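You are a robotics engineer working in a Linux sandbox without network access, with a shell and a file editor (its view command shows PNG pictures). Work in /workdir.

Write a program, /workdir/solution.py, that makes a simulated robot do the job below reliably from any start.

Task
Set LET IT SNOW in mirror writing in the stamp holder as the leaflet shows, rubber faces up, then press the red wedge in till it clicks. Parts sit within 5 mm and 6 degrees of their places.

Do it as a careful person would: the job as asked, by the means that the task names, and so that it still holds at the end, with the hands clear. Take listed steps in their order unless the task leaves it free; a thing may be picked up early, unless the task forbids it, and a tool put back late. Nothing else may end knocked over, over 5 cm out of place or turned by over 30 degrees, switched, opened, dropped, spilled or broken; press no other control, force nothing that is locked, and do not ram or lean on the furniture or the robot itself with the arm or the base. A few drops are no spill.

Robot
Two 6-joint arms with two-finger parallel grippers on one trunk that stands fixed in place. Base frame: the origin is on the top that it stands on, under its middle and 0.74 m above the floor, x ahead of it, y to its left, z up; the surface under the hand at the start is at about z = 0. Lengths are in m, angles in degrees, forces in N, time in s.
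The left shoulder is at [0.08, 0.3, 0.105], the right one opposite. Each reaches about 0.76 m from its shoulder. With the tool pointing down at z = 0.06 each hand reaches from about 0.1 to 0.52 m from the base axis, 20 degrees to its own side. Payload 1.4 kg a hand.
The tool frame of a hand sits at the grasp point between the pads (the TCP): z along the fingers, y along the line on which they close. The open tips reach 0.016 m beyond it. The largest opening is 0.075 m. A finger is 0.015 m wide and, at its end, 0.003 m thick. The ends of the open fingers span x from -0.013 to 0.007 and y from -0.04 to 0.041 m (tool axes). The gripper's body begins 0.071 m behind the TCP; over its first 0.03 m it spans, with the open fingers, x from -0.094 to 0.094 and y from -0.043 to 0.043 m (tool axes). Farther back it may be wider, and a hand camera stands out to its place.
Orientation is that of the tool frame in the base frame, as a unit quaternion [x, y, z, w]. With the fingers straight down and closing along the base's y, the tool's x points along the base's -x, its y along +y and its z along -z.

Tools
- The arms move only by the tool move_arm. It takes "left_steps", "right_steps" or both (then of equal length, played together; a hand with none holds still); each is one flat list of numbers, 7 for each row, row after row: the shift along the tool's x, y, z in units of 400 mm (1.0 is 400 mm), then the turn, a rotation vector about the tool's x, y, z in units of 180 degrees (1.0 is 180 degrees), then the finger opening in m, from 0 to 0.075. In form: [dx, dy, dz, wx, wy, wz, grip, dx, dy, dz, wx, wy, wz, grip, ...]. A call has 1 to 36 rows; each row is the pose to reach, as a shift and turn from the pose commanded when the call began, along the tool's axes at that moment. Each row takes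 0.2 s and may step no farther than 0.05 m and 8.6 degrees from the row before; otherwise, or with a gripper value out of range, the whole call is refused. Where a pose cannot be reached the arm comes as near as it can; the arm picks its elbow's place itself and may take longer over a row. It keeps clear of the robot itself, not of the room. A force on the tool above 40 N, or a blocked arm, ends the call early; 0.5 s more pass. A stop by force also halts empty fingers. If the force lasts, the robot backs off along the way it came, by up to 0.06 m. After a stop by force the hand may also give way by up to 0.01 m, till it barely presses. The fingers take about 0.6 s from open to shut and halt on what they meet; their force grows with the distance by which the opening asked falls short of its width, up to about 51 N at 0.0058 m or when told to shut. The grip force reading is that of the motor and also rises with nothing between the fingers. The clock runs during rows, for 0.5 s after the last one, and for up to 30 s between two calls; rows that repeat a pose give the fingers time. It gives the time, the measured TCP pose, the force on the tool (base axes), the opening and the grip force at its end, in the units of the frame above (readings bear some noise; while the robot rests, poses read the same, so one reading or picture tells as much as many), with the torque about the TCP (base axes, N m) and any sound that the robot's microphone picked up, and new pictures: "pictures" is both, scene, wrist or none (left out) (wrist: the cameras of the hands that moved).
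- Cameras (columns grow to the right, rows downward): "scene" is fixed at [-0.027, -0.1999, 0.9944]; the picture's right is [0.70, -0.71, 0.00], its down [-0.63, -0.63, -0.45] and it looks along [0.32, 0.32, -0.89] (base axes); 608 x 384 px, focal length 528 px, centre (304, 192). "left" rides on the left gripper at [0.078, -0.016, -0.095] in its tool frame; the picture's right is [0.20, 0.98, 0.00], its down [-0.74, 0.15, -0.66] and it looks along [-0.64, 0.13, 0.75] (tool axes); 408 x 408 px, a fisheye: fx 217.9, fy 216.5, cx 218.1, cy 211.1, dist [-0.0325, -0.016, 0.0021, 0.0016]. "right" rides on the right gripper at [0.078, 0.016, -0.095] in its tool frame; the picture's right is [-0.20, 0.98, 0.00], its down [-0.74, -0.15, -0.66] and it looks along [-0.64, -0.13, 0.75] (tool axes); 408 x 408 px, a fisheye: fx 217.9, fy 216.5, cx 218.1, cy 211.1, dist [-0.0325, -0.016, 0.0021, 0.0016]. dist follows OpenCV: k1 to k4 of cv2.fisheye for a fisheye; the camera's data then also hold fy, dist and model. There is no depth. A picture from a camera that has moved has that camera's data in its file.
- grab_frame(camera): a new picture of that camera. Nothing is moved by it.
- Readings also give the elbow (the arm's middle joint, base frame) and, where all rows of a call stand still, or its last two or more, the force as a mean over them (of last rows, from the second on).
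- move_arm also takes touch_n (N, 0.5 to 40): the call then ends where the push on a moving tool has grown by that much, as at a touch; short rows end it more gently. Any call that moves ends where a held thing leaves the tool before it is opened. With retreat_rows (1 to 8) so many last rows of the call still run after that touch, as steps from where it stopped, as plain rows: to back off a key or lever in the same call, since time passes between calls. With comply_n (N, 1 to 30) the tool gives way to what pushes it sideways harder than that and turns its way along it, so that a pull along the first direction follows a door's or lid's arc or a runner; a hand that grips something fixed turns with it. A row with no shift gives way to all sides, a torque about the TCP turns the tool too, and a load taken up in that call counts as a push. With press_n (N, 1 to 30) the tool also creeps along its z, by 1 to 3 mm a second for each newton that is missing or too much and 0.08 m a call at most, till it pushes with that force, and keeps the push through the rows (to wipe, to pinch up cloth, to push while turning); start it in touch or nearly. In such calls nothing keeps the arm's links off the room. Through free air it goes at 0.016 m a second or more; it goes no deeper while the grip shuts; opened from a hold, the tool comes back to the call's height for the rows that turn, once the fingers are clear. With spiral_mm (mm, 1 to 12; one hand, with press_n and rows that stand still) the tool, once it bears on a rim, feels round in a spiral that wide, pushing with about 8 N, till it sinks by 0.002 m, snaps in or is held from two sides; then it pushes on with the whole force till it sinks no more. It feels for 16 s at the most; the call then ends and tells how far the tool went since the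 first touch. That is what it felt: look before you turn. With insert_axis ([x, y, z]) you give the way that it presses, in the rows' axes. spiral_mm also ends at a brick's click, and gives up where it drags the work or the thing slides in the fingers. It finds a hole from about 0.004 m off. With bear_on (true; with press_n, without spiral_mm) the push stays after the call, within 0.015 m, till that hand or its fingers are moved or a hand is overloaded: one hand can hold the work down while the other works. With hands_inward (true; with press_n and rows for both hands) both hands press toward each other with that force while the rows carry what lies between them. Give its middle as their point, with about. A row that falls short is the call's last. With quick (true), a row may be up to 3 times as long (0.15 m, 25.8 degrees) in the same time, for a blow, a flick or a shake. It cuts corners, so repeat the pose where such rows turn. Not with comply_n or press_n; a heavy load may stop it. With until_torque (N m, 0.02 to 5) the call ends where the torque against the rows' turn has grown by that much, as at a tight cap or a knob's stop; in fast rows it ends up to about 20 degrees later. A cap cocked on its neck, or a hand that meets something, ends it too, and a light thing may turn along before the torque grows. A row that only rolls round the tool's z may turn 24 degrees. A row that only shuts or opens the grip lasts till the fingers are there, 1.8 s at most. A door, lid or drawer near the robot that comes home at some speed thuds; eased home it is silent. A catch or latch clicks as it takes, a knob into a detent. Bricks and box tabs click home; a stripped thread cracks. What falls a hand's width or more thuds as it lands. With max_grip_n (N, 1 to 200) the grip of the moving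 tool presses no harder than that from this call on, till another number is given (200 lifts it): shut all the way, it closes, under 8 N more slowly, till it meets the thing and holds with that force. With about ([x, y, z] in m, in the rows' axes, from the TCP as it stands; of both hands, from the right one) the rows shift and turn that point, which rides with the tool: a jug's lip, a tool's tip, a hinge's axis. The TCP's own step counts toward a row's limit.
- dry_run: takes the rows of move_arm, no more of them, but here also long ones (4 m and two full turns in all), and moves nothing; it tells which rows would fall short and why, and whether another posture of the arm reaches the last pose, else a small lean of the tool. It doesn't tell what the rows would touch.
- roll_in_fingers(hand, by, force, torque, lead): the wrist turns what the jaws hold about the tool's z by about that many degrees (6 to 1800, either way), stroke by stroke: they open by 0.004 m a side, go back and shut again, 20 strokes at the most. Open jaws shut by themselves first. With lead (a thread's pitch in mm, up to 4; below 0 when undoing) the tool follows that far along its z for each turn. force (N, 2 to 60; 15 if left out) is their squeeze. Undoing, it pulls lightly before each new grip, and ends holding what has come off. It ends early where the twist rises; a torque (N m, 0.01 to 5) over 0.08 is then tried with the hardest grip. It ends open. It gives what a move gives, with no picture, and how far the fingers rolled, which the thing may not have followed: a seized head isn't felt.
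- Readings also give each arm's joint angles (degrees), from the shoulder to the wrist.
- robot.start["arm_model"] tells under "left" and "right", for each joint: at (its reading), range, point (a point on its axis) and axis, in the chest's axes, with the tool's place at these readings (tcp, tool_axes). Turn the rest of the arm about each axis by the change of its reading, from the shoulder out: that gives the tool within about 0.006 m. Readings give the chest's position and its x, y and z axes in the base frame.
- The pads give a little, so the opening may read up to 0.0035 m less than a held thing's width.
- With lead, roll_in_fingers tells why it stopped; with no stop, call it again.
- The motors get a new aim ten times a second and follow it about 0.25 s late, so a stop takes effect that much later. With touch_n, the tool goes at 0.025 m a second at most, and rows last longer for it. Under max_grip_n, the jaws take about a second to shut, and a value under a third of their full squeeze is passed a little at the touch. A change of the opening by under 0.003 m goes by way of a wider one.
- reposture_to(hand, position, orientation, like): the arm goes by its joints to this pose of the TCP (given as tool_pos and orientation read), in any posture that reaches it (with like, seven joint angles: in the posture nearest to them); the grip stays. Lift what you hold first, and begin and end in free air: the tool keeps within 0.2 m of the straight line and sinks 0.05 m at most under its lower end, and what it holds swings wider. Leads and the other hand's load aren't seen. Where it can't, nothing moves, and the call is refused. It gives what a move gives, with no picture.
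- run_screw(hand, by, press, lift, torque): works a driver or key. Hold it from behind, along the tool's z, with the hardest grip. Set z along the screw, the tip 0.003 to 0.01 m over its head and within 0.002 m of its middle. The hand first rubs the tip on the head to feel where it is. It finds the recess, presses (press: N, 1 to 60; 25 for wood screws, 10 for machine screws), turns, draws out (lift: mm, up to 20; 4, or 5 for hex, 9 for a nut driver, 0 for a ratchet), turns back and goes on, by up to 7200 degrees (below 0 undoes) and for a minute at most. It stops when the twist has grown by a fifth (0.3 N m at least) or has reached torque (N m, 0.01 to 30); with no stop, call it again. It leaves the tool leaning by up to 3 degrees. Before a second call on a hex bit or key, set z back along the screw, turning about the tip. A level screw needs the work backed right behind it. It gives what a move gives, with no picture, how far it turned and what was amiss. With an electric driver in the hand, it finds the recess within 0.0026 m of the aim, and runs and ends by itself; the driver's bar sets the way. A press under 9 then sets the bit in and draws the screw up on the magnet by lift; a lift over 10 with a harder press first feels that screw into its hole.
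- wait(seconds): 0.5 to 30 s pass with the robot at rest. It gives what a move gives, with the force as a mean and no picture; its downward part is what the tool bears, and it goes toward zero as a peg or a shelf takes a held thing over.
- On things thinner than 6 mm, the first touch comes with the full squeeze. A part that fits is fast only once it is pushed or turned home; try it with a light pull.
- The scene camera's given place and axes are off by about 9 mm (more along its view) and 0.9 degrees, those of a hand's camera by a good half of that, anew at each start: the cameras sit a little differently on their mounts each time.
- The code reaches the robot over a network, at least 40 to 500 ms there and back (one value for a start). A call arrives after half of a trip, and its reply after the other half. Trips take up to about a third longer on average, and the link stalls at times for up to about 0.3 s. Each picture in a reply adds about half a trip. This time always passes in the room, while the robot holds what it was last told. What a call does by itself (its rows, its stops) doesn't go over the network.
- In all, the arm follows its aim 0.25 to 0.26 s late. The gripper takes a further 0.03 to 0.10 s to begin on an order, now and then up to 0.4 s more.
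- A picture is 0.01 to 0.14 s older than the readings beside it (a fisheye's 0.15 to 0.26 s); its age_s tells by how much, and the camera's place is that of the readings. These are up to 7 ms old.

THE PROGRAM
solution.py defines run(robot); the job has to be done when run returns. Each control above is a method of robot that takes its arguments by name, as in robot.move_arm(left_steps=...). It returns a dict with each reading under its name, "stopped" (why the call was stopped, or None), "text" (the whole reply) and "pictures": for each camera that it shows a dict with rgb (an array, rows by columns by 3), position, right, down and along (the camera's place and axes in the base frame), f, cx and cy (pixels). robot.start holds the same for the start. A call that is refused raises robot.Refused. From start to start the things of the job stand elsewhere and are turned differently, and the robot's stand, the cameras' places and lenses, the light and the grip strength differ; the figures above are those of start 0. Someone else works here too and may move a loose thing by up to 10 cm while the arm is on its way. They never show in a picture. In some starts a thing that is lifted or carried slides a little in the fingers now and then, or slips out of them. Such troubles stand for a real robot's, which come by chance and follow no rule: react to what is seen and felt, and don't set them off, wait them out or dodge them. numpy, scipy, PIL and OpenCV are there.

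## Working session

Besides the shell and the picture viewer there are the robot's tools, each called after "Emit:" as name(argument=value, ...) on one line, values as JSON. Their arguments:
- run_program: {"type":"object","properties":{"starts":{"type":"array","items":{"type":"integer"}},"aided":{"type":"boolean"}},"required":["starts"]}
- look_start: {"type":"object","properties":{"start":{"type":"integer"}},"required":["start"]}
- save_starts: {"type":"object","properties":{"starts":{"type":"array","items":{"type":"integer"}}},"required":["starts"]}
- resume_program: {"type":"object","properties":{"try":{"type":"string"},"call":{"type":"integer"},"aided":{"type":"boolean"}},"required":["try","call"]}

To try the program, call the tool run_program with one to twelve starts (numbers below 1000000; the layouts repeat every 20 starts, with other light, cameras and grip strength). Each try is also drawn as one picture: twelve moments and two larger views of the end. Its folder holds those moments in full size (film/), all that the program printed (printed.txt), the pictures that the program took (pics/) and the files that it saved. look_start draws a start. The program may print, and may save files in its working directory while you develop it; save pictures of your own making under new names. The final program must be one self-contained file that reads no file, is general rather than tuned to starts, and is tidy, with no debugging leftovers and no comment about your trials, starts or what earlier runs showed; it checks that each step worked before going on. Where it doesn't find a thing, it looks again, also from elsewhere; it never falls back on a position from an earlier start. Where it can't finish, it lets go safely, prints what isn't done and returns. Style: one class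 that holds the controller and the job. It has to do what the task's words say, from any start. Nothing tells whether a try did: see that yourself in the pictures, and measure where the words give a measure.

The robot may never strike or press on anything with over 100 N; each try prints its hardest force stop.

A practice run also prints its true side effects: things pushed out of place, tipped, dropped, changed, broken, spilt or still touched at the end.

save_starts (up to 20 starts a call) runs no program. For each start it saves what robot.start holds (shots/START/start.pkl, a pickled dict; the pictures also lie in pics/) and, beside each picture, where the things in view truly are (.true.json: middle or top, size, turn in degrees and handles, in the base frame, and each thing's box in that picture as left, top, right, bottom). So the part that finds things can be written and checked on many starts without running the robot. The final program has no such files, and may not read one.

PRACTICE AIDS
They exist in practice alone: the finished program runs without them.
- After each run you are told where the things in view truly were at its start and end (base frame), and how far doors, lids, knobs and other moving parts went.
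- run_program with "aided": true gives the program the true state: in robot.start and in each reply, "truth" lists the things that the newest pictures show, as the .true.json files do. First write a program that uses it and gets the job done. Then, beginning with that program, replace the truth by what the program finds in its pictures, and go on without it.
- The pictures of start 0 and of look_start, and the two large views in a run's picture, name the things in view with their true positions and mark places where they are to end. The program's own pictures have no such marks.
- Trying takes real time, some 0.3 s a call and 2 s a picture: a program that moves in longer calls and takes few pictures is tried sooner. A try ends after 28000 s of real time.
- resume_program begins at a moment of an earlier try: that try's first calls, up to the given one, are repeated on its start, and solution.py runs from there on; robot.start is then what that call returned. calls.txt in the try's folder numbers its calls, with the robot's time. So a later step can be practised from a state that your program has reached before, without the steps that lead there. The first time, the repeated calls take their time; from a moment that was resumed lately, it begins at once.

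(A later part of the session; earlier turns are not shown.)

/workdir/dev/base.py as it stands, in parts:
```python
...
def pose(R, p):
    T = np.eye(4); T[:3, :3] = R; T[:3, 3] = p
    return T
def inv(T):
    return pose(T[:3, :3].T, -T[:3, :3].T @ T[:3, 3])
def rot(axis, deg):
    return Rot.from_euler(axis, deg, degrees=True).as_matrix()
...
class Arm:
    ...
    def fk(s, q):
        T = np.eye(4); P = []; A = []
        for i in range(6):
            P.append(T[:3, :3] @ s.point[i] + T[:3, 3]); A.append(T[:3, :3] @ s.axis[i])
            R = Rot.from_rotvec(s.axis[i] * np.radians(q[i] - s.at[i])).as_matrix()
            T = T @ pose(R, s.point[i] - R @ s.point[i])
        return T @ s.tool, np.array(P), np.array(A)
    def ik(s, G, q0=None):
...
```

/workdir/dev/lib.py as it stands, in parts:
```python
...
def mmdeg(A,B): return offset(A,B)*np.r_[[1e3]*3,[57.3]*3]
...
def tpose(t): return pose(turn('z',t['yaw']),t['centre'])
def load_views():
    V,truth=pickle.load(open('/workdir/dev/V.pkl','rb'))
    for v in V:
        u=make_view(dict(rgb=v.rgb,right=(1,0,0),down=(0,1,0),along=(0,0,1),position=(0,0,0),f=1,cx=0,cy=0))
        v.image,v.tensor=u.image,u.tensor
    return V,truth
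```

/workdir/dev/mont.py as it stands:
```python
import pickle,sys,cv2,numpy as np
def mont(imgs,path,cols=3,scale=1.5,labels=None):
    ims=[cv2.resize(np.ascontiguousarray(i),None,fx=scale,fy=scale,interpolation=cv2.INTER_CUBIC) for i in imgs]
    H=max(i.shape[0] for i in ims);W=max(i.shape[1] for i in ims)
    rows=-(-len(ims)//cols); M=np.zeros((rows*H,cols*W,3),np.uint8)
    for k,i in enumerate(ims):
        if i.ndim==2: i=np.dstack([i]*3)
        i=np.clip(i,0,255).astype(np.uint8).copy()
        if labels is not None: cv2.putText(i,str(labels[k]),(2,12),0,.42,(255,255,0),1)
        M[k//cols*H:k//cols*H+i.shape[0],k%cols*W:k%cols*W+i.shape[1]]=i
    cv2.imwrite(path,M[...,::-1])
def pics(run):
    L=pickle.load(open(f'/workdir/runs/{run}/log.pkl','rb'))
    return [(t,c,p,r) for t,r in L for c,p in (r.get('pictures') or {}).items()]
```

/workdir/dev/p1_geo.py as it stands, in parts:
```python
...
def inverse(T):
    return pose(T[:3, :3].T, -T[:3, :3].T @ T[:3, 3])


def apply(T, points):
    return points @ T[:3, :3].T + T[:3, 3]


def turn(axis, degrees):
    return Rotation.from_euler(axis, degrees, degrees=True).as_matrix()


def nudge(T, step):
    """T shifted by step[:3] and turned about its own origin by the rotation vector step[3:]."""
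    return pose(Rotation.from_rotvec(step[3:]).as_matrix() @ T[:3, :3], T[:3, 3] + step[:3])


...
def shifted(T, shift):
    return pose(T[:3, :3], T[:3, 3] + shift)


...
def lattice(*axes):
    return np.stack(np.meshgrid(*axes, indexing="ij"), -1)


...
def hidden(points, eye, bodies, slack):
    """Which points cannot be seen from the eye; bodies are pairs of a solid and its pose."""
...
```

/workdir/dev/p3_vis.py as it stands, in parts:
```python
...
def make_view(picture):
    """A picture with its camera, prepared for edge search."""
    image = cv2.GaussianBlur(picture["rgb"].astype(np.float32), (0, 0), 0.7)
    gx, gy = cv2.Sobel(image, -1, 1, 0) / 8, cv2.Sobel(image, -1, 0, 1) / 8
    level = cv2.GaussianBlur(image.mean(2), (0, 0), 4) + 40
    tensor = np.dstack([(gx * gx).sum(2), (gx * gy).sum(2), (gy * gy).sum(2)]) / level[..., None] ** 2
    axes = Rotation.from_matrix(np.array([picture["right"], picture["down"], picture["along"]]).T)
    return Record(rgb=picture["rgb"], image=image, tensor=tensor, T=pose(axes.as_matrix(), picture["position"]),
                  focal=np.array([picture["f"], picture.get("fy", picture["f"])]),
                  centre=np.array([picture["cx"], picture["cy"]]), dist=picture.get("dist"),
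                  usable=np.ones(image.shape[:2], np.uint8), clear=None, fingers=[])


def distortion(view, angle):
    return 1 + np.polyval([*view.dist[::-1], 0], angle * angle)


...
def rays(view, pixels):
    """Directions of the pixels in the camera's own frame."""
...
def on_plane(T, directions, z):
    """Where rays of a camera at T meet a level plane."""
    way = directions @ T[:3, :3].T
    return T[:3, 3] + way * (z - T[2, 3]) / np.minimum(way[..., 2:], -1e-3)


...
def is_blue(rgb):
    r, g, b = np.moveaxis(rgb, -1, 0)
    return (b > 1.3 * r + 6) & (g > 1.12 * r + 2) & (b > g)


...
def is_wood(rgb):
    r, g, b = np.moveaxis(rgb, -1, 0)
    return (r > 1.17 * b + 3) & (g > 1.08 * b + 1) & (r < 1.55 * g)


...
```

View /workdir/v/a.png

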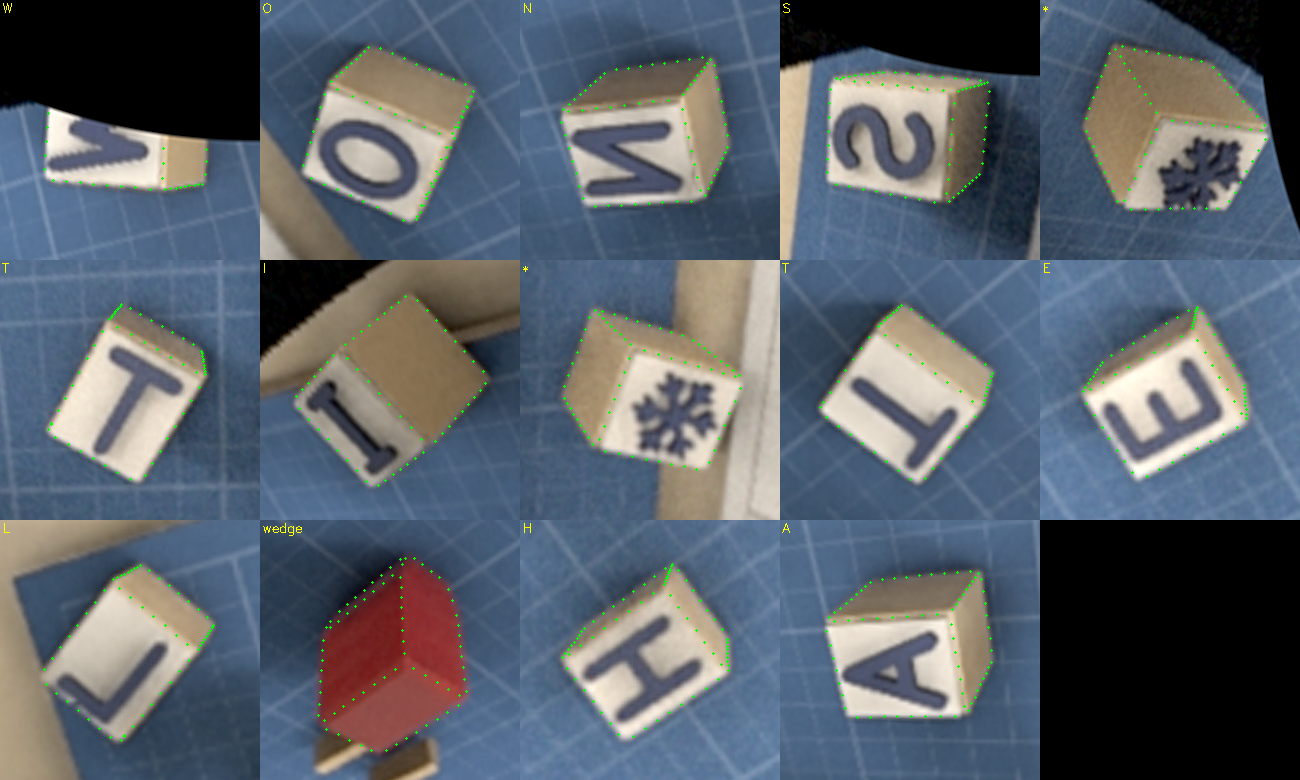

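```bash
cd /workdir/dev; cat > b3.py <<'E'
from base import *
import matplotlib; matplotlib.use('Agg')
E
python b3.py 2>&1 | tail -1
cat > b3.py <<'E'
from base import *
np.set_printoptions(precision=2, suppress=True, linewidth=170)
for run in sys.argv[1:]:
  L=pickle.load(open(f'../runs/{run}/log.pkl','rb')); st=L[0][1]
  for h in ('right',):
    a=Arm(st['arm_model'][h],np.array(st['chest position']))
    prev=None; pc=None
    for t,r in L:
        if 'cmd' not in r: continue
        q=np.array(r[h+'_joint angles'])[[0,1,3,4,5,6]]
        qc=a.ik(r['cmd'][h],q)[0]
        if pc is not None and np.abs(qc-pc).max()>.01: print(t[:8].ljust(8),'dc',qc-pc,'dq',q-prev,'lag',qc-q)
        prev=q; pc=qc
E
python b3.py 005_start2 | cut -c1-170; cat e2.py
```

```text
ModuleNotFoundError: No module named 'matplotlib'
go       dc [ 10.76 -38.08  51.48 -25.1   -2.16  84.91] dq [ 10.5 -37.6  51.  -24.2  -1.8  83.2] lag [ 0.24 -0.47  0.53 -0.91 -0.29  1.75]
go       dc [ 21.64  50.32 -59.86  26.73  14.02 -45.51] dq [ 21.9  49.6 -59.5  25.2  12.9 -42.5] lag [-0.02  0.25  0.17  0.62  0.83 -1.25]
go       dc [ 14.34 -29.15  37.49 -33.54  -3.13 -47.87] dq [ 14.5 -28.7  37.5 -31.6  -1.7 -47.6] lag [-0.18 -0.21  0.15 -1.32 -0.6  -1.52]
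go       dc [-47.19   2.03  -3.12   6.99 -17.52  48.59] dq [-47.3   1.6  -2.8   5.2 -17.3  46.1] lag [-0.07  0.22 -0.17  0.47 -0.83  0.97]
go       dc [ 33.86  -3.03   4.28  -9.65  19.86 -68.24] dq [ 33.6  -2.6   4.   -8.6  18.  -65.8] lag [ 0.2  -0.21  0.11 -0.58  1.04 -1.47]
go       dc [ 10.44  16.68 -25.52  11.74 -13.03  92.89] dq [ 10.5  16.2 -25.3  10.6 -11.5  89.9] lag [ 0.13  0.28 -0.11  0.56 -0.5   1.52]
go       dc [ -4.6   -7.06  19.55 -16.48   9.13  -6.11] dq [ -4.4  -6.4  19.1 -14.4   7.9  -3.7] lag [-0.06 -0.39  0.34 -1.52  0.74 -0.89]
go       dc [  8.82  -6.25   5.45  19.08  -1.34 -15.01] dq [  8.7  -6.2   5.3  16.8  -0.3 -14.9] lag [ 0.05 -0.44  0.49  0.77 -0.3  -1.  ]
go       dc [  3.2   24.8  -41.32  18.81  -8.46  41.88] dq [  3.   24.4 -41.3  18.9  -8.3  39.3] lag [ 0.25 -0.04  0.47  0.68 -0.46  1.58]
go       dc [-37.06 -45.9   62.29 -25.93  13.98  -4.97] dq [-36.7 -46.2  63.1 -24.   12.9  -2.8] lag [-0.11  0.27 -0.34 -1.25  0.62 -0.59]
go       dc [ 24.72  20.48 -24.55  20.53  -6.22   8.69] dq [ 24.4  20.3 -24.3  18.   -5.2   7.3] lag [ 0.21  0.45 -0.6   1.28 -0.4   0.8 ]
go       dc [  3.01   1.82  -0.14  -1.81  -2.4  -13.26] dq [  3.    2.3  -0.8   0.   -2.4 -11.4] lag [ 0.22 -0.03  0.06 -0.53 -0.4  -1.06]
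go       dc [-32.59  -5.42  12.34 -31.72  -4.26  -2.05] dq [-32.1  -5.   12.5 -31.4  -3.9  -2.5] lag [-0.27 -0.45 -0.09 -0.85 -0.76 -0.61]
go       dc [  15.15    7.18  -11.37   26.54   -5.12 -153.61] dq [  14.7    6.4  -11.2   25.2   -5.6 -153.3] lag [ 0.18  0.33 -0.27  0.49 -0.28 -0.92]
go       dc [  5.37 -19.69  27.12 -29.06  23.74   1.77] dq [  5.3 -19.   26.5 -27.   22.    0.3] lag [ 0.25 -0.36  0.35 -1.57  1.46  0.56]
go       dc [ 20.8   61.81 -95.23  38.03 -17.8   66.25] dq [ 20.8  61.2 -95.   36.  -15.9  65.5] lag [ 0.25  0.25  0.13  0.47 -0.44  1.31]
go       dc [ -6.75 -29.18  45.67   6.34   1.25 -50.05] dq [ -6.4 -29.1  46.2   6.3   0.3 -47.3] lag [-0.1   0.17 -0.4   0.51  0.51 -1.44]
go       dc [  7.65 -17.2   21.05 -15.3    5.83  81.51] dq [  7.5 -16.8  20.4 -14.1   5.7  78.6] lag [ 0.05 -0.24  0.25 -0.7   0.63  1.47]
go       dc [-37.93  -2.95   5.16 -20.73   4.34  36.25] dq [-37.5  -2.9   4.9 -20.1   4.8  37. ] lag [-0.38 -0.29  0.52 -1.33  0.17  0.72]
go       dc [ 42.28  15.02 -17.71   1.93  -0.77  25.43] dq [ 41.9  14.1 -16.1  -0.2  -0.8  25.3] lag [ 0.01  0.63 -1.09  0.79  0.2   0.85]
go       dc [ -12.53  -32.23   31.75    9.63   -0.86 -134.28] dq [ -12.4  -30.9   30.2    9.9   -0.3 -131.9] lag [-0.12 -0.7   0.46  0.53 -0.36 -1.53]
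go       dc [ 12.41  34.15 -36.49   9.19  -8.07  44.96] dq [ 12.2  32.9 -35.5   9.   -7.9  41.9] lag [ 0.09  0.56 -0.53  0.72 -0.54  1.52]
go       dc [-37.36  -0.29   1.73   6.32  -0.66  25.81] dq [-37.2   0.7   0.4   7.   -0.7  26.3] lag [-0.07 -0.44  0.81  0.04 -0.5   1.03]
go       dc [-44.36 -13.97  11.1    2.87  -0.   -24.36] dq [-44.3 -13.7  11.    2.5   0.2 -23. ] lag [-0.04 -0.3   0.4   0.31 -0.5  -0.93]
def run(robot):
    x = Y(robot)
    rng = np.random.default_rng(1)
    B = [t for t in robot.start['truth'] if 'board' in t['name']][0]['centre']
    for h, sg in (('left', 1), ('right', -1)):
        home = x.cmd[h]; k = 0
        while k < 22:
            p = [rng.uniform(B[0] - .14, B[0] + .06), rng.uniform(-.12, .38) * sg, rng.uniform(.075, .13)]
            if abs(p[1] - B[1]) > .27: continue
            az = np.degrees(np.arctan2(p[1] - .3 * sg, p[0] - .06))
            G = pose(rot('z', az) @ rot('y', rng.uniform(-25, 8)) @ rot('x', rng.uniform(-12, 12)) @ rot('z', rng.uniform(-100, 100)) @ DOWN, p)
            q, e, m = x.arm[h].ik(G)
            if e > 1e-4 or m < 4: continue
            x.travel(h, G, tag='go'); x.pic(h, 'cal'); k += 1
        G = down([B[0], B[1] + .1 * sg if sg > 0 else max(B[1] - .2, -.2), .10], 0)
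        x.travel(h, G, tag='go')
        for g in (.075, .05, .035, .024, .012, 0):
            x.play(h, [G] * 3, grip=g, tag='grip'); x.pic(h, 'finger')
        x.play(h, [G] * 3, grip=.075)
        if h == 'left':
            for ax in range(3):
                for d in [1] * 6 + [-1] * 8 + [1] * 2:
                    G = G.copy(); G[ax, 3] += d * .0015
                    x.play(h, [G], tag='step')
        x.travel(h, down([.3, .42 * sg, .13], 20 * sg), tag='go')
    x.save()
```

```bash
cd /workdir/dev; sed -i "s/for h in ('right',)/for h in ('left',)/; s/if pc is not None and/if t=='step' and/" b3.py; python b3.py 005_start2 | cut -c9-170 | awk 'NR%1==0' | head -48 | sed 's/  */ /g'; python a3.py 005_start2 005_start17 | grep -E "lag  ?\[|^ +(lag|gain|sag)"
```

```text
 dc [-0.1 0.33 -0.5 0.17 0. -0.1 ] dq [ 0. 0.1 -0.3 0. 0. 0. ] lag [ 0.06 0.37 -0.77 0.4 -0.1 -0.25]
 dc [-0.1 0.33 -0.5 0.17 -0. -0.1 ] dq [-0.1 0.4 -0.9 0.2 0. 0. ] lag [ 0.06 0.3 -0.37 0.36 -0.1 -0.34]
 dc [-0.1 0.34 -0.51 0.17 0. -0.1 ] dq [ 0. 0.6 -0.9 0.5 0.1 -0.1] lag [-0.03 0.04 0.02 0.03 -0.2 -0.34]
 dc [-0.1 0.34 -0.51 0.17 -0. -0.1 ] dq [-0.1 0.4 -0.8 0.3 0. -0.1] lag [-0.03 -0.02 0.31 -0.09 -0.2 -0.34]
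 dc [-0.1 0.34 -0.52 0.18 0. -0.1 ] dq [-0.1 0.4 -0.5 0.1 0. -0.1] lag [-0.03 -0.08 0.29 -0.01 -0.2 -0.33]
 dc [-0.09 0.34 -0.52 0.18 0. -0.09] dq [-0.2 0.4 -0.6 0.3 0. -0.2] lag [ 0.08 -0.14 0.37 -0.13 -0.2 -0.23]
 dc [ 0.09 -0.34 0.52 -0.18 0. 0.09] dq [0.1 0. 0.2 0. 0. 0. ] lag [ 0.07 -0.48 0.7 -0.32 -0.2 -0.13]
 dc [ 0.1 -0.34 0.51 -0.17 -0. 0.1 ] dq [ 0.1 -0.1 0.4 -0.1 0. 0. ] lag [ 0.07 -0.72 0.81 -0.39 -0.2 -0.04]
 dc [ 0.1 -0.34 0.51 -0.17 -0. 0.1 ] dq [ 0. -0.4 0.8 0. 0. 0. ] lag [ 0.17 -0.66 0.52 -0.56 -0.2 0.06]
 dc [ 0.1 -0.34 0.51 -0.17 -0. 0.1 ] dq [ 0.1 -0.5 0.7 -0.3 0. 0. ] lag [ 0.16 -0.5 0.33 -0.44 -0.2 0.16]
 dc [ 0.1 -0.33 0.5 -0.17 -0. 0.1 ] dq [ 0.2 -0.3 0.2 -0.1 -0.1 0. ] lag [ 0.06 -0.53 0.63 -0.5 -0.1 0.25]
 dc [ 0.1 -0.33 0.49 -0.16 -0. 0.1 ] dq [ 0.1 -0.5 0.9 -0.3 0. 0. ] lag [ 0.06 -0.36 0.23 -0.37 -0.1 0.35]
 dc [ 0.1 -0.33 0.49 -0.16 0. 0.1 ] dq [ 0.1 -0.3 0.5 -0.2 0. 0.1] lag [ 0.06 -0.39 0.22 -0.33 -0.1 0.35]
 dc [ 0.1 -0.33 0.49 -0.16 -0. 0.1 ] dq [ 0. -0.4 0.4 -0.1 0. 0. ] lag [ 0.15 -0.32 0.31 -0.39 -0.1 0.45]
 dc [-0.1 0.33 -0.49 0.16 0. -0.1 ] dq [-0.1 0.1 0. 0. 0. 0. ] lag [ 0.16 -0.09 -0.18 -0.23 -0.1 0.35]
 dc [-0.1 0.33 -0.49 0.16 0. -0.1 ] dq [ 0. 0.1 -0.7 0. 0. 0. ] lag [ 0.06 0.14 0.03 -0.07 -0.1 0.25]
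 dc [-0.19 -0.17 0.25 -0.08 -0. -0.19] dq [-0.1 0. 0. 0. 0. 0. ] lag [-0.04 -0.03 0.28 -0.15 -0.1 0.06]
 dc [-0.19 -0.17 0.25 -0.08 0. -0.19] dq [-0.2 -0.1 0.5 0. 0. -0.1] lag [-0.03 -0.1 0.03 -0.23 -0.1 -0.04]
 dc [-0.19 -0.16 0.25 -0.08 0. -0.19] dq [-0.2 0. 0. 0. 0. 0. ] lag [-0.02 -0.26 0.27 -0.31 -0.1 -0.23]
 dc [-0.19 -0.16 0.24 -0.08 0. -0.19] dq [-0.1 -0.1 0.2 0. 0. 0. ] lag [-0.12 -0.33 0.31 -0.39 -0.1 -0.42]
 dc [-0.2 -0.16 0.24 -0.08 -0. -0.2 ] dq [-0.3 -0.1 0.1 0. 0. -0.2] lag [-0.01 -0.39 0.45 -0.47 -0.1 -0.42]
 dc [-0.2 -0.16 0.24 -0.08 0. -0.2 ] dq [-0.2 -0.1 0.5 -0.2 0. -0.2] lag [-0.01 -0.45 0.19 -0.35 -0.1 -0.42]
 dc [ 0.2 0.16 -0.24 0.08 -0. 0.2 ] dq [ 0.2 -0.1 0.2 -0.1 0. 0. ] lag [-0.02 -0.19 -0.25 -0.17 -0.1 -0.22]
 dc [ 0.2 0.16 -0.24 0.08 -0. 0.2 ] dq [ 0.1 0. -0.3 0. 0. 0. ] lag [ 0.08 -0.03 -0.19 -0.09 -0.1 -0.03]
 dc [ 0.19 0.16 -0.24 0.08 0. 0.2 ] dq [ 0.1 0.1 -0.5 0. 0. 0. ] lag [ 0.18 0.04 0.07 -0.01 -0.1 0.17]
 dc [ 0.19 0.16 -0.25 0.08 0. 0.19] dq [ 0.3 0. -0.2 0. 0. 0. ] lag [ 0.07 0.2 0.03 0.07 -0.1 0.37]
 dc [ 0.19 0.17 -0.25 0.08 0. 0.19] dq [0.2 0. 0. 0. 0. 0.1] lag [ 0.06 0.37 -0.22 0.15 -0.1 0.46]
 dc [ 0.19 0.17 -0.25 0.08 -0. 0.19] dq [ 0.2 0.4 -0.4 0. 0. 0.2] lag [ 0.06 0.14 -0.07 0.23 -0.1 0.45]
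 dc [ 0.19 0.17 -0.25 0.08 0. 0.19] dq [ 0.1 0.1 -0.1 0. 0. 0.2] lag [ 0.15 0.21 -0.22 0.32 -0.1 0.44]
 dc [ 0.19 0.17 -0.26 0.09 -0. 0.19] dq [ 0.3 0.2 -0.3 0.1 0. 0.3] lag [ 0.04 0.18 -0.18 0.3 -0.1 0.34]
 dc [-0.19 -0.17 0.26 -0.08 -0. -0.19] dq [-0.1 -0.1 0. 0. 0. 0. ] lag [-0.05 0.11 0.07 0.22 -0.1 0.14]
 dc [-0.19 -0.17 0.25 -0.08 -0. -0.19] dq [-0.2 0. 0. 0. 0. 0. ] lag [-0.04 -0.06 0.33 0.13 -0.1 -0.05]
 dc [-0. 0.01 -0.35 0.34 0. -0. ] dq [-0.1 0. 0. 0.2 0. 0. ] lag [ 0.06 -0.06 -0.02 0.27 -0.1 -0.05]
 dc [ 0. 0.01 -0.35 0.34 -0. 0. ] dq [ 0.1 0. -0.2 0.3 0. 0. ] lag [-0.04 -0.05 -0.17 0.32 -0.1 -0.05]
 dc [ 0. 0.01 -0.36 0.35 -0. 0. ] dq [ 0. 0. -0.6 0.4 0. 0. ] lag [-0.04 -0.04 0.07 0.26 -0.1 -0.05]
 dc [-0. 0.01 -0.36 0.35 0. -0. ] dq [ 0. 0. -0.2 0.3 0. 0. ] lag [-0.04 -0.03 -0.09 0.31 -0.1 -0.05]
 dc [-0. 0.01 -0.36 0.35 0. -0. ] dq [ 0. 0. -0.4 0.4 0. 0. ] lag [-0.04 -0.02 -0.05 0.26 -0.1 -0.05]
 dc [ 0. 0.02 -0.37 0.35 -0. 0. ] dq [ 0. 0.1 -0.6 0.4 0. 0. ] lag [-0.04 -0.1 0.19 0.21 -0.1 -0.05]
 dc [ 0. -0.02 0.37 -0.35 0. -0. ] dq [0. 0. 0.2 0.1 0. 0. ] lag [-0.04 -0.12 0.35 -0.24 -0.1 -0.05]
 dc [ 0. -0.01 0.36 -0.35 -0. -0. ] dq [-0.1 0. 0.3 -0.1 0. 0. ] lag [ 0.06 -0.13 0.42 -0.49 -0.1 -0.05]
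 dc [-0. -0.01 0.36 -0.35 -0. -0. ] dq [ 0. 0. 0.4 -0.4 0. 0. ] lag [ 0.06 -0.14 0.37 -0.44 -0.1 -0.05]
 dc [ 0. -0.01 0.35 -0.35 -0. 0. ] dq [-0.1 0. 0.4 -0.3 0. 0. ] lag [ 0.16 -0.15 0.33 -0.48 -0.1 -0.05]
 dc [-0. -0.01 0.35 -0.34 0. 0. ] dq [ 0.1 -0.1 0.4 -0.4 0. 0. ] lag [ 0.06 -0.06 0.28 -0.43 -0.1 -0.05]
 dc [-0. -0.01 0.35 -0.34 0. -0. ] dq [ 0. 0.1 0.2 -0.3 0. 0. ] lag [ 0.06 -0.16 0.43 -0.47 -0.1 -0.05]
 dc [-0. -0. 0.35 -0.34 0. 0. ] dq [ 0. 0. 0.1 -0.2 0. 0. ] lag [ 0.06 -0.17 0.68 -0.61 -0.1 -0.05]
 dc [ 0. 0. 0.34 -0.34 0. -0. ] dq [ 0.1 -0.1 0.6 -0.4 0. 0. ] lag [-0.04 -0.07 0.41 -0.55 -0.1 -0.05]
 dc [-0. 0. -0.34 0.34 -0. 0. ] dq [ 0. 0. -0.1 0. 0. 0. ] lag [-0.04 -0.07 0.17 -0.21 -0.1 -0.05]
 dc [-0. 0. -0.34 0.34 -0. 0. ] dq [-0.1 0. -0.1 0. 0. 0. ] lag [ 0.06 -0.06 -0.07 0.13 -0.1 -0.05]
     sag [ 0.1  -0.1   0.61  0.49]
     lag [-0.12 -0.03 -0.03 -0.08 -0.09 -0.15]
     gain [-0.55 -1.13 -0.02  1.09 -0.24  0.12]
     sag [0.03 0.   0.45 0.01]
     lag [-0.2  -0.06 -0.04 -0.06 -0.15 -0.1 ]
     gain [ 0.12  0.37  0.38  0.24 -0.39 -0.06]
     sag [ 0.19 -0.09  0.09  0.41]
     lag [-0.02 -0.06 -0.02 -0.08 -0.12 -0.17]
     gain [-0.09 -1.55 -0.06 -0.42 -0.22 -0.1 ]
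     sag [-0.03  0.15  0.41  0.09]
     lag [-0.2  -0.06 -0.03 -0.16 -0.16 -0.24]
     gain [-0.41  0.82 -0.07  0.3  -0.85 -0.09]
```

```bash
cd /workdir/dev; python - <<'E'
from base import *
import json
st=pickle.load(open('../shots/3/start.pkl','rb'))
print({k:v for k,v in st.items() if k not in('pictures','arm_model','text','truth')})
print({k:v for k,v in st['pictures']['left'].items() if k!='rgb'})
for h in ('left','right'):
  a=Arm(st['arm_model'][h],np.array(st['chest position']))
  T,P,A=a.fk(np.array([0,0,90,0,90,0.])); print(np.c_[P,A]); print(T)
for s in range(20):
    th=json.load(open(f'../shots/{s}/pics/000_scene.true.json'))['things']
    b=[t for t in th if 'board' in t['name']][0]; H=[t for t in th if 'holder' in t['name']][0]
    P=np.array([t['centre'][:2] for t in th if 'stamp' in t['name'] and 'hold' not in t['name'] and 'leaf' not in t['name'] or 'wedge' in t['name']]); d=np.linalg.norm(P[:,None]-P,axis=2)+np.eye(len(P))
    print(s,b['centre'][:2],b['yaw'],'H',H['centre'],H['yaw'],H['tilt'],'mind',d.min().round(3),[(t['name'][7:9],t['tilt'],t['centre'][2]) for t in th if t.get('tilt') and t is not H and 'leaf' not in t['name']])
E
```

```text
{'stopped': None, 't': 0.0, 'left_tool_pos': [0.3995, 0.2969, 0.1302], 'left_orientation': [-0.003, 1.0, -0.004, 0.004], 'left_contact_force': [-1.5, -0.9, -0.3], 'left_torque': [0.0, -0.04, 0.03], 'left_gripper_width': 0.0751, 'left_grip_force': 0.1, 'left_joint angles': [0.2, 24.7, 0.0, 73.1, 81.6, 89.5, 0.7], 'left_elbow': [0.1901, 0.2988, 0.3452], 'right_tool_pos': [0.3998, -0.2973, 0.1305], 'right_orientation': [0.005, 1.0, 0.002, 0.004], 'right_contact_force': [0.3, -0.2, 0.1], 'right_torque': [-0.01, 0.01, 0.01], 'right_gripper_width': 0.0751, 'right_grip_force': 0.0, 'right_joint angles': [0.2, 24.8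, 0.0, 72.8, 81.8, 89.7, 0.8], 'right_elbow': [0.1907, -0.2991, 0.345], 'chest position': [-0.0001, 0.0002, 0.105], 'chest axes': [[1.0, 0.0, 0.0], [0.0, 1.0, 0.0], [0.0, 0.0, 1.0]]}
{'position': array([0.3215, 0.2798, 0.2252]), 'right': array([-0.2099,  0.9777, -0.0106]), 'down': array([0.7315, 0.1641, 0.6617]), 'along': array([ 0.6488,  0.1312, -0.7496]), 'f': 217.9, 'cx': 218.1, 'cy': 211.1, 'fy': 216.5, 'dist': array([-0.0325, -0.016 ,  0.0021,  0.0016]), 'model': 'fisheye', 'age_s': 0.193}
[[ 0.0599  0.3002  0.0641  0.      0.     -1.    ]
 [ 0.0799  0.3002  0.105  -0.      1.      0.    ]
 [ 0.0799  0.3002  0.369  -0.      1.     -0.    ]
 [ 0.3249  0.3002  0.429  -0.      1.      0.    ]
 [ 0.3988  0.3002  0.4685 -0.     -0.      1.    ]
 [ 0.4342  0.3002  0.429  -1.     -0.     -0.0001]]
[[ 0.     -0.      1.      0.5652]
 [ 0.      1.      0.      0.3002]
 [-1.      0.      0.      0.385 ]
 [ 0.      0.      0.      1.    ]]
[[ 0.0599 -0.2998  0.0641  0.      0.      1.    ]
 [ 0.0799 -0.2998  0.105   0.      1.      0.    ]
 [ 0.0799 -0.2998  0.369   0.      1.      0.    ]
 [ 0.3249 -0.2998  0.429   0.      1.      0.    ]
 [ 0.3989 -0.2998  0.4685  0.0002 -0.     -1.    ]
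 [ 0.4342 -0.2998  0.4291  1.     -0.      0.0001]]
[[ 0.0001  0.0001  1.      0.5651]
 [ 0.      1.     -0.0001 -0.2998]
 [-1.      0.      0.0001  0.3851]
 [ 0.      0.      0.      1.    ]]
0 [0.316, 0.14] -89.0 H [0.161, 0.08, 0.019] 105.0 7 mind 0.051 []
1 [0.365, 0.079] -89.0 H [0.305, 0.078, 0.021] -89.0 0 mind 0.038 [('e ', 90, 0.01)]
2 [0.37, 0.02] -90.0 H [0.31, 0.02, 0.021] -90.0 0 mind 0.055 []
3 [0.37, 0.07] -90.0 H [0.281, 0.086, 0.021] -100.0 0 mind 0.046 [('l ', 90, 0.01)]
4 [0.37, 0.07] -90.0 H [0.312, 0.165, 0.021] -99.0 0 mind 0.045 [('e ', 90, 0.012)]
5 [0.37, 0.12] -90.0 H [0.31, 0.12, 0.021] -90.0 0 mind 0.045 []
6 [0.314, 0.028] -92.0 H [0.213, 0.039, 0.021] -72.0 0 mind 0.047 []
7 [0.37, 0.17] -90.0 H [0.256, 0.3, 0.021] -71.0 0 mind 0.04 [('o ', 90, 0.01)]
8 [0.37, 0.07] -90.0 H [0.247, 0.143, 0.021] 77.0 0 mind 0.051 [('s ', 90, 0.01)]
9 [0.37, 0.07] -90.0 H [0.251, 0.146, 0.019] -9.0 1 mind 0.05 []Traceback (most recent call last):
  File "<stdin>", line 11, in <module>
IndexError: list index out of range
```

```bash
cd /workdir/dev; python - <<'E'
from base import *
import json,glob
for s in range(20):
    th={}
    for f in glob.glob(f'../shots/{s}/pics/*.true.json'):
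        for t in json.load(open(f))['things']: th[(t['name'],tuple(t['centre']))]=t
    th=list(th.values())
    b=[t for t in th if 'board' in t['name']][0]; B=inv(pose(rot('z',b['yaw']),b['centre']))
    f=lambda t:(t['name'][:8][-3:],((B@np.r_[t['centre'],1])[:2]*1000).round().astype(int).tolist(),t['centre'][2],round(t['yaw']-b['yaw']),t.get('tilt'))
    print(s,b['centre'][:2],b['yaw'],len(th),[f(t) for t in th if 'holder' in t['name']],[f(t) for t in th if (t.get('tilt') or t['centre'][2]<.02) and 'hold' not in t['name'] and 'leaf' not in t['name'] and 'board' not in t['name']])
E
```

```text
0 [0.316, 0.14] -89.0 16 [(' ho', [57, -156], 0.019, 194, 7)] []
1 [0.365, 0.079] -89.0 16 [(' ho', [0, -60], 0.021, 0, 0)] [('r o', [126, -165], 0.015, 9, 0), ('r e', [91, -179], 0.01, 127, 90)]
2 [0.37, 0.02] -90.0 16 [(' ho', [0, -60], 0.021, 0, 0)] []
3 [0.37, 0.07] -90.0 16 [(' ho', [-16, -89], 0.021, -10, 0)] [('r l', [341, -31], 0.01, -26, 90)]
4 [0.37, 0.07] -90.0 16 [(' ho', [-95, -58], 0.021, -9, 0)] [('r e', [-27, -184], 0.012, 184, 90)]
5 [0.37, 0.12] -90.0 16 [(' ho', [0, -60], 0.021, 0, 0)] [('r t', [106, -169], 0.015, -42, 0)]
6 [0.314, 0.028] -92.0 16 [(' ho', [-7, -101], 0.021, 20, 0)] []
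7 [0.37, 0.17] -90.0 16 [(' ho', [-130, -114], 0.021, 19, 0)] [('r o', [102, -176], 0.01, 19, 90), ('ng ', [329, -163], 0.016, 69, 0)]
8 [0.37, 0.07] -90.0 16 [(' ho', [-73, -123], 0.021, 167, 0)] [('r s', [130, -180], 0.01, 200, 90), ('r t', [299, 172], 0.015, 236, 0)]
9 [0.37, 0.07] -90.0 16 [(' ho', [-76, -119], 0.019, 81, 1)] [('r n', [328, 65], 0.015, 137, 0)]Traceback (most recent call last):
  File "<stdin>", line 8, in <module>
IndexError: list index out of range
```

```bash
cd /workdir/dev; cat > b4.py <<'E'
from base import *
np.set_printoptions(precision=2, suppress=True, linewidth=170)
for run in sys.argv[1:]:
  L=pickle.load(open(f'../runs/{run}/log.pkl','rb')); st=L[0][1]
  for h in ('left','right'):
    a=Arm(st['arm_model'][h],np.array(st['chest position']))
    prev=None; pc=None; n=0
    for k,(t,r) in enumerate(L):
        if 'cmd' not in r: continue
        q=np.array(r[h+'_joint angles'])[[0,1,3,4,5,6]]
        qc=a.ik(r['cmd'][h],q)[0]
        mine=(h=='left')==(k<len(L)*.66)
        if mine and (t=='grip' or (k+1<len(L) and L[k+1][0]=='grip' and t=='go')) and n<4: n+=1; print(h,t,r['t'],'lag',qc-q,r[h+'_contact_force'])
E
python b4.py 005_start2 005_start17; python - <<'E'
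import pickle
L=pickle.load(open('/workdir/runs/005_start2/log.pkl','rb')); print(L[1][1]['text'])
E
```

```text
left go 96.4 lag [-0.14  0.54 -0.77  1.23 -1.   -1.25] [-2.9, 1.2, -0.4]
left grip 98.0 lag [-0.04  0.44 -0.67  0.73 -0.5  -0.45] [-2.0, 0.6, -0.5]
left grip 100.6 lag [ 0.16  0.24 -0.37  0.33 -0.1  -0.25] [-2.8, -0.2, -0.7]
left grip 103.2 lag [-0.04  0.04 -0.07  0.13 -0.2  -0.25] [-1.2, 0.9, -1.1]
right go 270.0 lag [-0.07 -0.44  0.81  0.04 -0.5   1.03] [1.3, 0.7, 0.9]
right grip 271.6 lag [-0.07 -0.44  0.7  -0.06 -0.5   0.43] [1.9, 1.1, -0.2]
right grip 274.4 lag [ 0.13 -0.44  0.71 -0.16 -0.3   0.43] [-0.5, 0.2, -0.1]
right grip 276.9 lag [ 0.13 -0.14  0.3  -0.06 -0.3   0.43] [1.9, -0.5, 0.0]
left go 90.4 lag [-0.07  0.17 -0.11  0.33 -0.1   1.54] [-0.7, 0.0, -1.2]
left grip 91.9 lag [-0.07  0.17 -0.11  0.23 -0.1   0.64] [-0.7, -0.4, -0.3]
left grip 93.9 lag [ 0.03  0.07 -0.01  0.23 -0.1   0.64] [-1.1, 0.3, -0.5]
left grip 96.0 lag [-0.17  0.17 -0.21  0.23 -0.1   0.34] [0.6, -0.2, 0.6]
right go 237.2 lag [-0.21  0.01 -0.42  0.61 -0.8   0.39] [0.5, 0.0, 0.1]
right grip 238.6 lag [-0.11  0.01 -0.22  0.31 -0.7   0.29] [-0.3, 0.1, 0.1]
right grip 240.7 lag [-0.11  0.11 -0.42  0.41 -0.7   0.29] [1.5, 1.2, 0.6]
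right grip 242.8 lag [-0.11  0.11 -0.52  0.41 -0.7   0.19] [0.1, 0.1, -0.1]
t: 3.0
left_tool_pos: [0.2322, 0.2561, 0.1036]
left_orientation: [0.431, 0.894, 0.078, 0.098]
left_contact_force: [0.5, -0.2, -0.2]
left_torque: [-0.03, -0.02, 0.0]
left_gripper_width: 0.075
left_grip_force: 0.1
left_joint angles: [28.9, -23.4, 0.0, 128.4, 64.2, 99.5, -23.5]
left_elbow: [-0.0139, 0.3409, 0.3471]
right_tool_pos: [0.3996, -0.2966, 0.1306]
right_orientation: [0.004, 1.0, 0.003, 0.004]
right_contact_force: [-0.4, 0.1, -0.8]
right_torque: [0.02, -0.04, -0.03]
right_gripper_width: 0.075
right_grip_force: 0.1
right_joint angles: [0.3, 24.8, 0.0, 72.9, 81.8, 89.6, 0.7]
right_elbow: [0.1911, -0.2988, 0.3448]
left joints allow a turn about the tool's z of: [100.0, -160.0]
chest position: [-0.0, -0.0, 0.1051]
chest axes: [[1.0, 0.0, 0.0], [0.0, 1.0, 0.0], [0.0, 0.0, 1.0]]
```

```bash
cd /workdir/dev; cat > b5.py <<'E'
from lib import *
V,truth=pickle.load(open('V.pkl','rb'))
ims=[]
for run,h in (('005_start2','left'),('005_start17','right')):
    S=[v for v in V if v.run==run and v.h==h and v.w>.07]
    m=np.max([v.rgb for v in S],0); v=S[0]
    px=lattice(np.arange(408.),np.arange(408.))[...,::-1]
    P=apply(v.T,rays(v,px).reshape(-1,3)*.3); hid=hidden(P,v.T[:3,3],v.fingers,.4*MM).reshape(408,408)
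    e=hid^cv2.erode(hid.astype(np.uint8),np.ones((3,3))).astype(bool)
    m[e]=(255,0,0)
    cv2.circle(m,(218,211),250,(0,255,0),1)
    ims+= [m]
ims.append(S[3].rgb)
mont(ims,'../v/a.png',3,1)
E
python b5.py
```

```text
(no output)
```

View /workdir/v/a.png

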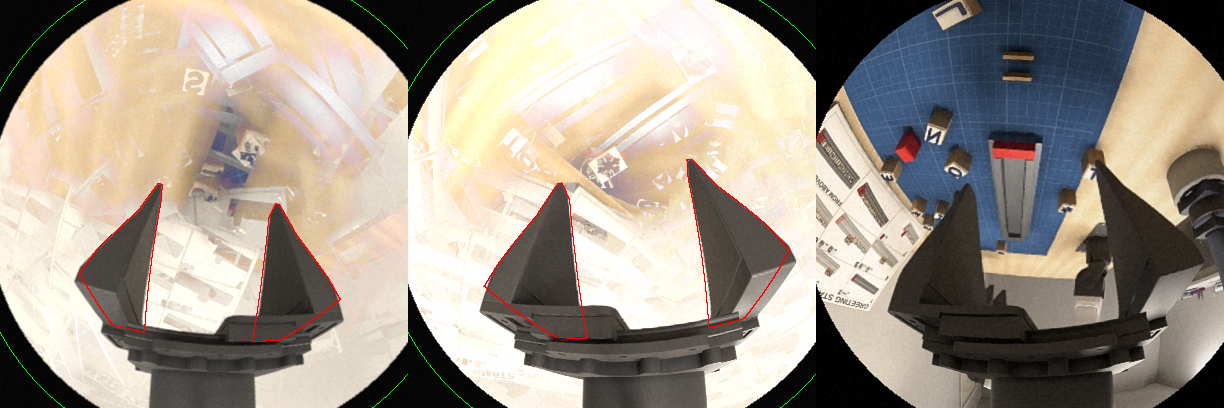

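```bash
cd /workdir/dev; python - <<'E'
s=open('p3_vis.py').read()
old=s[s.index("    return Record(rgb=picture"):s.index("def distortion")]
new='''    view = Record(rgb=picture["rgb"], image=image, tensor=tensor, T=pose(axes.as_matrix(), picture["position"]),
                  focal=np.array([picture["f"], picture.get("fy", picture["f"])]),
                  centre=np.array([picture["cx"], picture["cy"]]), dist=picture.get("dist"), fingers=[])
    view.pixels = lattice(*map(np.arange, image.shape[:2]))[..., ::-1].astype(float)
    flat = (view.pixels - view.centre) / view.focal
    in_lens = (np.linalg.norm(flat, axis=2) < 0.99) & (flat[..., 1] < 0.4)
    view.usable = cv2.erode((in_lens | (view.dist is None)).astype(np.uint8), None, borderValue=0)
    return view


'''
open('p3_vis.py','w').write(s.replace(old,new))
s=open('lib.py').read()
s=s[:s.index('def load_views')]+'''def revive(v):
    u=make_view(dict(rgb=v.rgb,right=(1,0,0),down=(0,1,0),along=(0,0,1),position=(0,0,0),f=v.focal[0],fy=v.focal[1],cx=v.centre[0],cy=v.centre[1],dist=v.dist))
    v.image,v.tensor,v.usable,v.pixels=u.image,u.tensor,u.usable,u.pixels
    return v
def load_views():
    V,truth=pickle.load(open('/workdir/dev/V.pkl','rb'))
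    return [revive(v) for v in V],truth
'''
open('lib.py','w').write(s)
E
cat > p4_board.py <<'E'

# ---------------------------------------------------------------- the board, whose middle is the origin of all poses

BOARD_HALF = np.array([310.0, 150.0]) * MM
BOARD_TOP = 9 * MM
GRID = 10 * MM


def beyond_board(points):
    return (np.abs(points[..., :2]) - BOARD_HALF).max(-1)


def ground(points):
    return np.where(beyond_board(points) < 0, BOARD_TOP, 0.0)


def board_votes(view, T):
    """Points in the plane of the board, each with its vote for or against being on the board."""
    directions = rays(view, view.pixels[::3, ::3])
    points = on_plane(T, directions, BOARD_TOP)
    colour = view.image[::3, ::3]
    votes = is_blue(colour) * 3.0 - is_wood(colour)
    keep = (view.usable[::3, ::3] > 0) & (directions @ T[2, :3] < -0.4) & (votes != 0)
    return points[keep], votes[keep]


def find_board(view):
    """The pose of the board in the base frame, with its y away from the robot, or None."""
    points, votes = board_votes(view, view.T)
    bins = np.arange(-1.0, 1.0, 5 * MM)
    size = tuple(np.round(2 * BOARD_HALF / (5 * MM)).astype(int)[::-1])
    best = (300, None)
    for yaw in np.arange(-130.0, -50.0):
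        local = points @ turn("z", yaw)
        tally = np.histogram2d(local[:, 0], local[:, 1], (bins, bins), weights=votes)[0]
        tally = cv2.GaussianBlur(cv2.boxFilter(tally, -1, size, normalize=False), (0, 0), 1.5)
        if tally.max() > best[0]:
            middle = bins[list(np.unravel_index(tally.argmax(), tally.shape))]
            best = (tally.max(), pose(turn("z", yaw), turn("z", yaw) @ np.r_[middle, 0]))
    return best[1]


def grid_marks(view):
    """Pixels on the bright lines of the board, with each line's normal and strength."""
    blue = cv2.morphologyEx(is_blue(view.image).astype(np.uint8), cv2.MORPH_CLOSE, np.ones((3, 3)))
    grey = cv2.GaussianBlur(np.log(view.rgb[..., :2].astype(np.float32).sum(2) + 20), (0, 0), 1.0)
    gy, gx = np.gradient(grey)
    xx, xy, yy = [cv2.Sobel(grey, -1, 2 - n, n) / 4 for n in range(3)]
    angle = 0.5 * np.arctan2(-2 * xy, yy - xx)
    nx, ny = np.cos(angle), np.sin(angle)
    across = xx * nx * nx + 2 * xy * nx * ny + yy * ny * ny
    crest = -(gx * nx + gy * ny) / np.minimum(across, -1e-6)
    strength = -across - np.abs(xx + yy - across)
    found = (cv2.erode(blue & view.usable, np.ones((7, 7))) > 0) & (np.abs(crest) < 0.6) & (strength > 0.002)
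    best = np.argsort(-strength[found])[:3500]
    normals = np.c_[nx[found], ny[found]][best]
    return view.pixels[found][best] + normals * crest[found][best, None], normals, strength[found][best]


def locate_on_grid(view, doubt):
    """The camera's pose from the board's grid, or None; view.T is right to about doubt."""
    T = view.T
    pixels, normals, strength = grid_marks(view)
    if len(pixels) < 400:
        return None
    directions = rays(view, pixels)
    points = on_plane(T, directions, BOARD_TOP)
    along, across = [np.abs(on_plane(T, rays(view, pixels + step), BOARD_TOP) - points)[:, :2]
                     for step in (normals[:, ::-1] * (-1, 1), normals)]
    axes = np.eye(3)[along.argmin(1)]
    scale = (across * axes[:, :2]).sum(1) + 1e-6
    keep = (along.min(1) < 0.4 * along.max(1)) & (scale < 2.2 * MM)
    if keep.sum() < 300:
        return None
    directions, points, axes, scale, strength = [v[keep] for v in (directions, points, axes, scale, strength)]
    trust = np.minimum(strength / np.median(strength), 2.5)

    phase = trust * np.exp(2j * np.pi * (points * axes).sum(1) / GRID - (scale / (1.5 * MM)) ** 2)
    distance = np.linalg.norm(points[::len(points) // 150, None] - points, axis=2)
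    agreement = np.exp(-0.5 * (distance / 0.014) ** 2) @ (phase[:, None] * axes[:, :2])
    seed = np.abs(agreement).min(1).argmax()
    T = shifted(T, np.r_[-np.angle(agreement[seed]) / (2 * np.pi) * GRID, 0])
    for radius, spread in zip(np.r_[np.geomspace(0.02, 0.2, 9), 1, 1, 1, 1], np.r_[2, [1.5] * 8, 1.2, 1, 0.8, 0.7]):
        points = on_plane(T, directions, BOARD_TOP)
        lever = points - T[:3, 3]
        pull = axes - UP * ((lever * axes).sum(1) / lever[:, 2])[:, None]
        rows = np.c_[pull, np.cross(lever, pull)] / scale[:, None]
        lines = (points * axes).sum(1) / GRID
        miss = (lines.round() - lines) * GRID / scale
        weight = trust * (distance[seed] < radius) / (1 + (miss / spread) ** 2) ** 2
        damping = np.diag(np.array([0.02, 0.02, 0.01, 0.05, 0.05, 0.05]) ** -2)
        T = nudge(T, np.linalg.solve(rows.T @ (rows * weight[:, None]) + damping, rows.T @ (weight * miss)))
    good = np.abs(miss) < 0.7
    if good.mean() < 0.68 or (good @ axes[:, :2]).min() < 100:
        return None
    return shifted(T, grid_count(view, T, lines[good].round(), axes[good], (strength * scale)[good], doubt))


def grid_count(view, T, lines, axes, boldness, doubt):
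    """The shift by whole squares that best suits the bold fifth lines, the board's rim and the expected place."""
    points, votes = board_votes(view, T)
    counts, shift = np.arange(-7, 8), np.zeros(3)
    for a in (0, 1):
        groups = [boldness[(axes[:, a] > 0) & ((lines + n) % 5 == 0)] for n in counts]
        bold = np.array([g.mean() if len(g) > 3 else np.median(boldness) for g in groups])
        strip = np.abs(points[:, 1 - a]) < BOARD_HALF[1 - a] - 2 * GRID
        fill = (np.abs(points[strip, a] + counts[:, None] * GRID) < BOARD_HALF[a]) @ votes[strip]
        surprise = ((T[a, 3] + counts * GRID - view.T[a, 3]) / doubt) ** 2 / 2
        shift[a] = GRID * counts[np.argmax(20 * np.log(bold) + fill / 25 - surprise)]
    return shift

E
cat > b6.py <<'E'
from lib import *
import json
V,truth=load_views()
rng=np.random.default_rng(0); bad=0; no=0; E=[]; t0=time.time()
for v in V:
    b=[t for t in truth[v.run] if 'board' in t['name']][0]; B=tpose(b); B[2,3]=0
    T=inverse(B)@v.T
    v.T=shifted(inverse(B)@v.read,np.r_[rng.normal(0,.01,2),0])
    r=locate_on_grid(v,.02)
    if r is None: no+=1; continue
    e=mmdeg(r,T)
    if np.abs(e[:3]).max()>2: bad+=1; print(v.run,v.i,e.round(1),T[:3,3].round(2),mmdeg(v.T,T).round(0))
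    else: E.append(e)
print(no,bad,np.std(E,0),(time.time()-t0)/len(V))
for s in range(20):
    st=pickle.load(open(f'../shots/{s}/start.pkl','rb'))
    th=json.load(open(f'../shots/{s}/pics/000_scene.true.json'))['things']
    b=[t for t in th if 'board' in t['name']]
    B=find_board(make_view(st['pictures']['scene']))
    print(s,mmdeg(B,tpose(b[0]))[[0,1,5]].round(0) if b else B[:2,3],end='; ')
E
python b6.py
```

```text
0 0 [0.07 0.08 0.07 0.03 0.02 0.01] 0.05973367185782123
0 [-11.  -0.  -1.]; 1 [-1.  2.  0.]; 2 [-5. -6. -1.]; 3 [-4.  9. -1.]; 4 [ 0. -5.  0.]; 5 [-17.   1.   1.]; 6 [-3.  6.  0.]; 7 [  3. -16.  -1.]; 8 [15. -0.  0.]; 9 [ 1.  4. -1.]; 10 [0.26 0.04]; 11 [ -5. -10.   0.]; 12 [15. 10.  0.]; 13 [ 0. 15.  0.]; 14 [-6.  4. -1.]; 15 [-6. -6. -1.]; 16 [  1. -13.  -2.]; 17 [  0. -10.   0.]; 18 [ 8. 27. -1.]; 19 [-7. 21.  1.]; 
```

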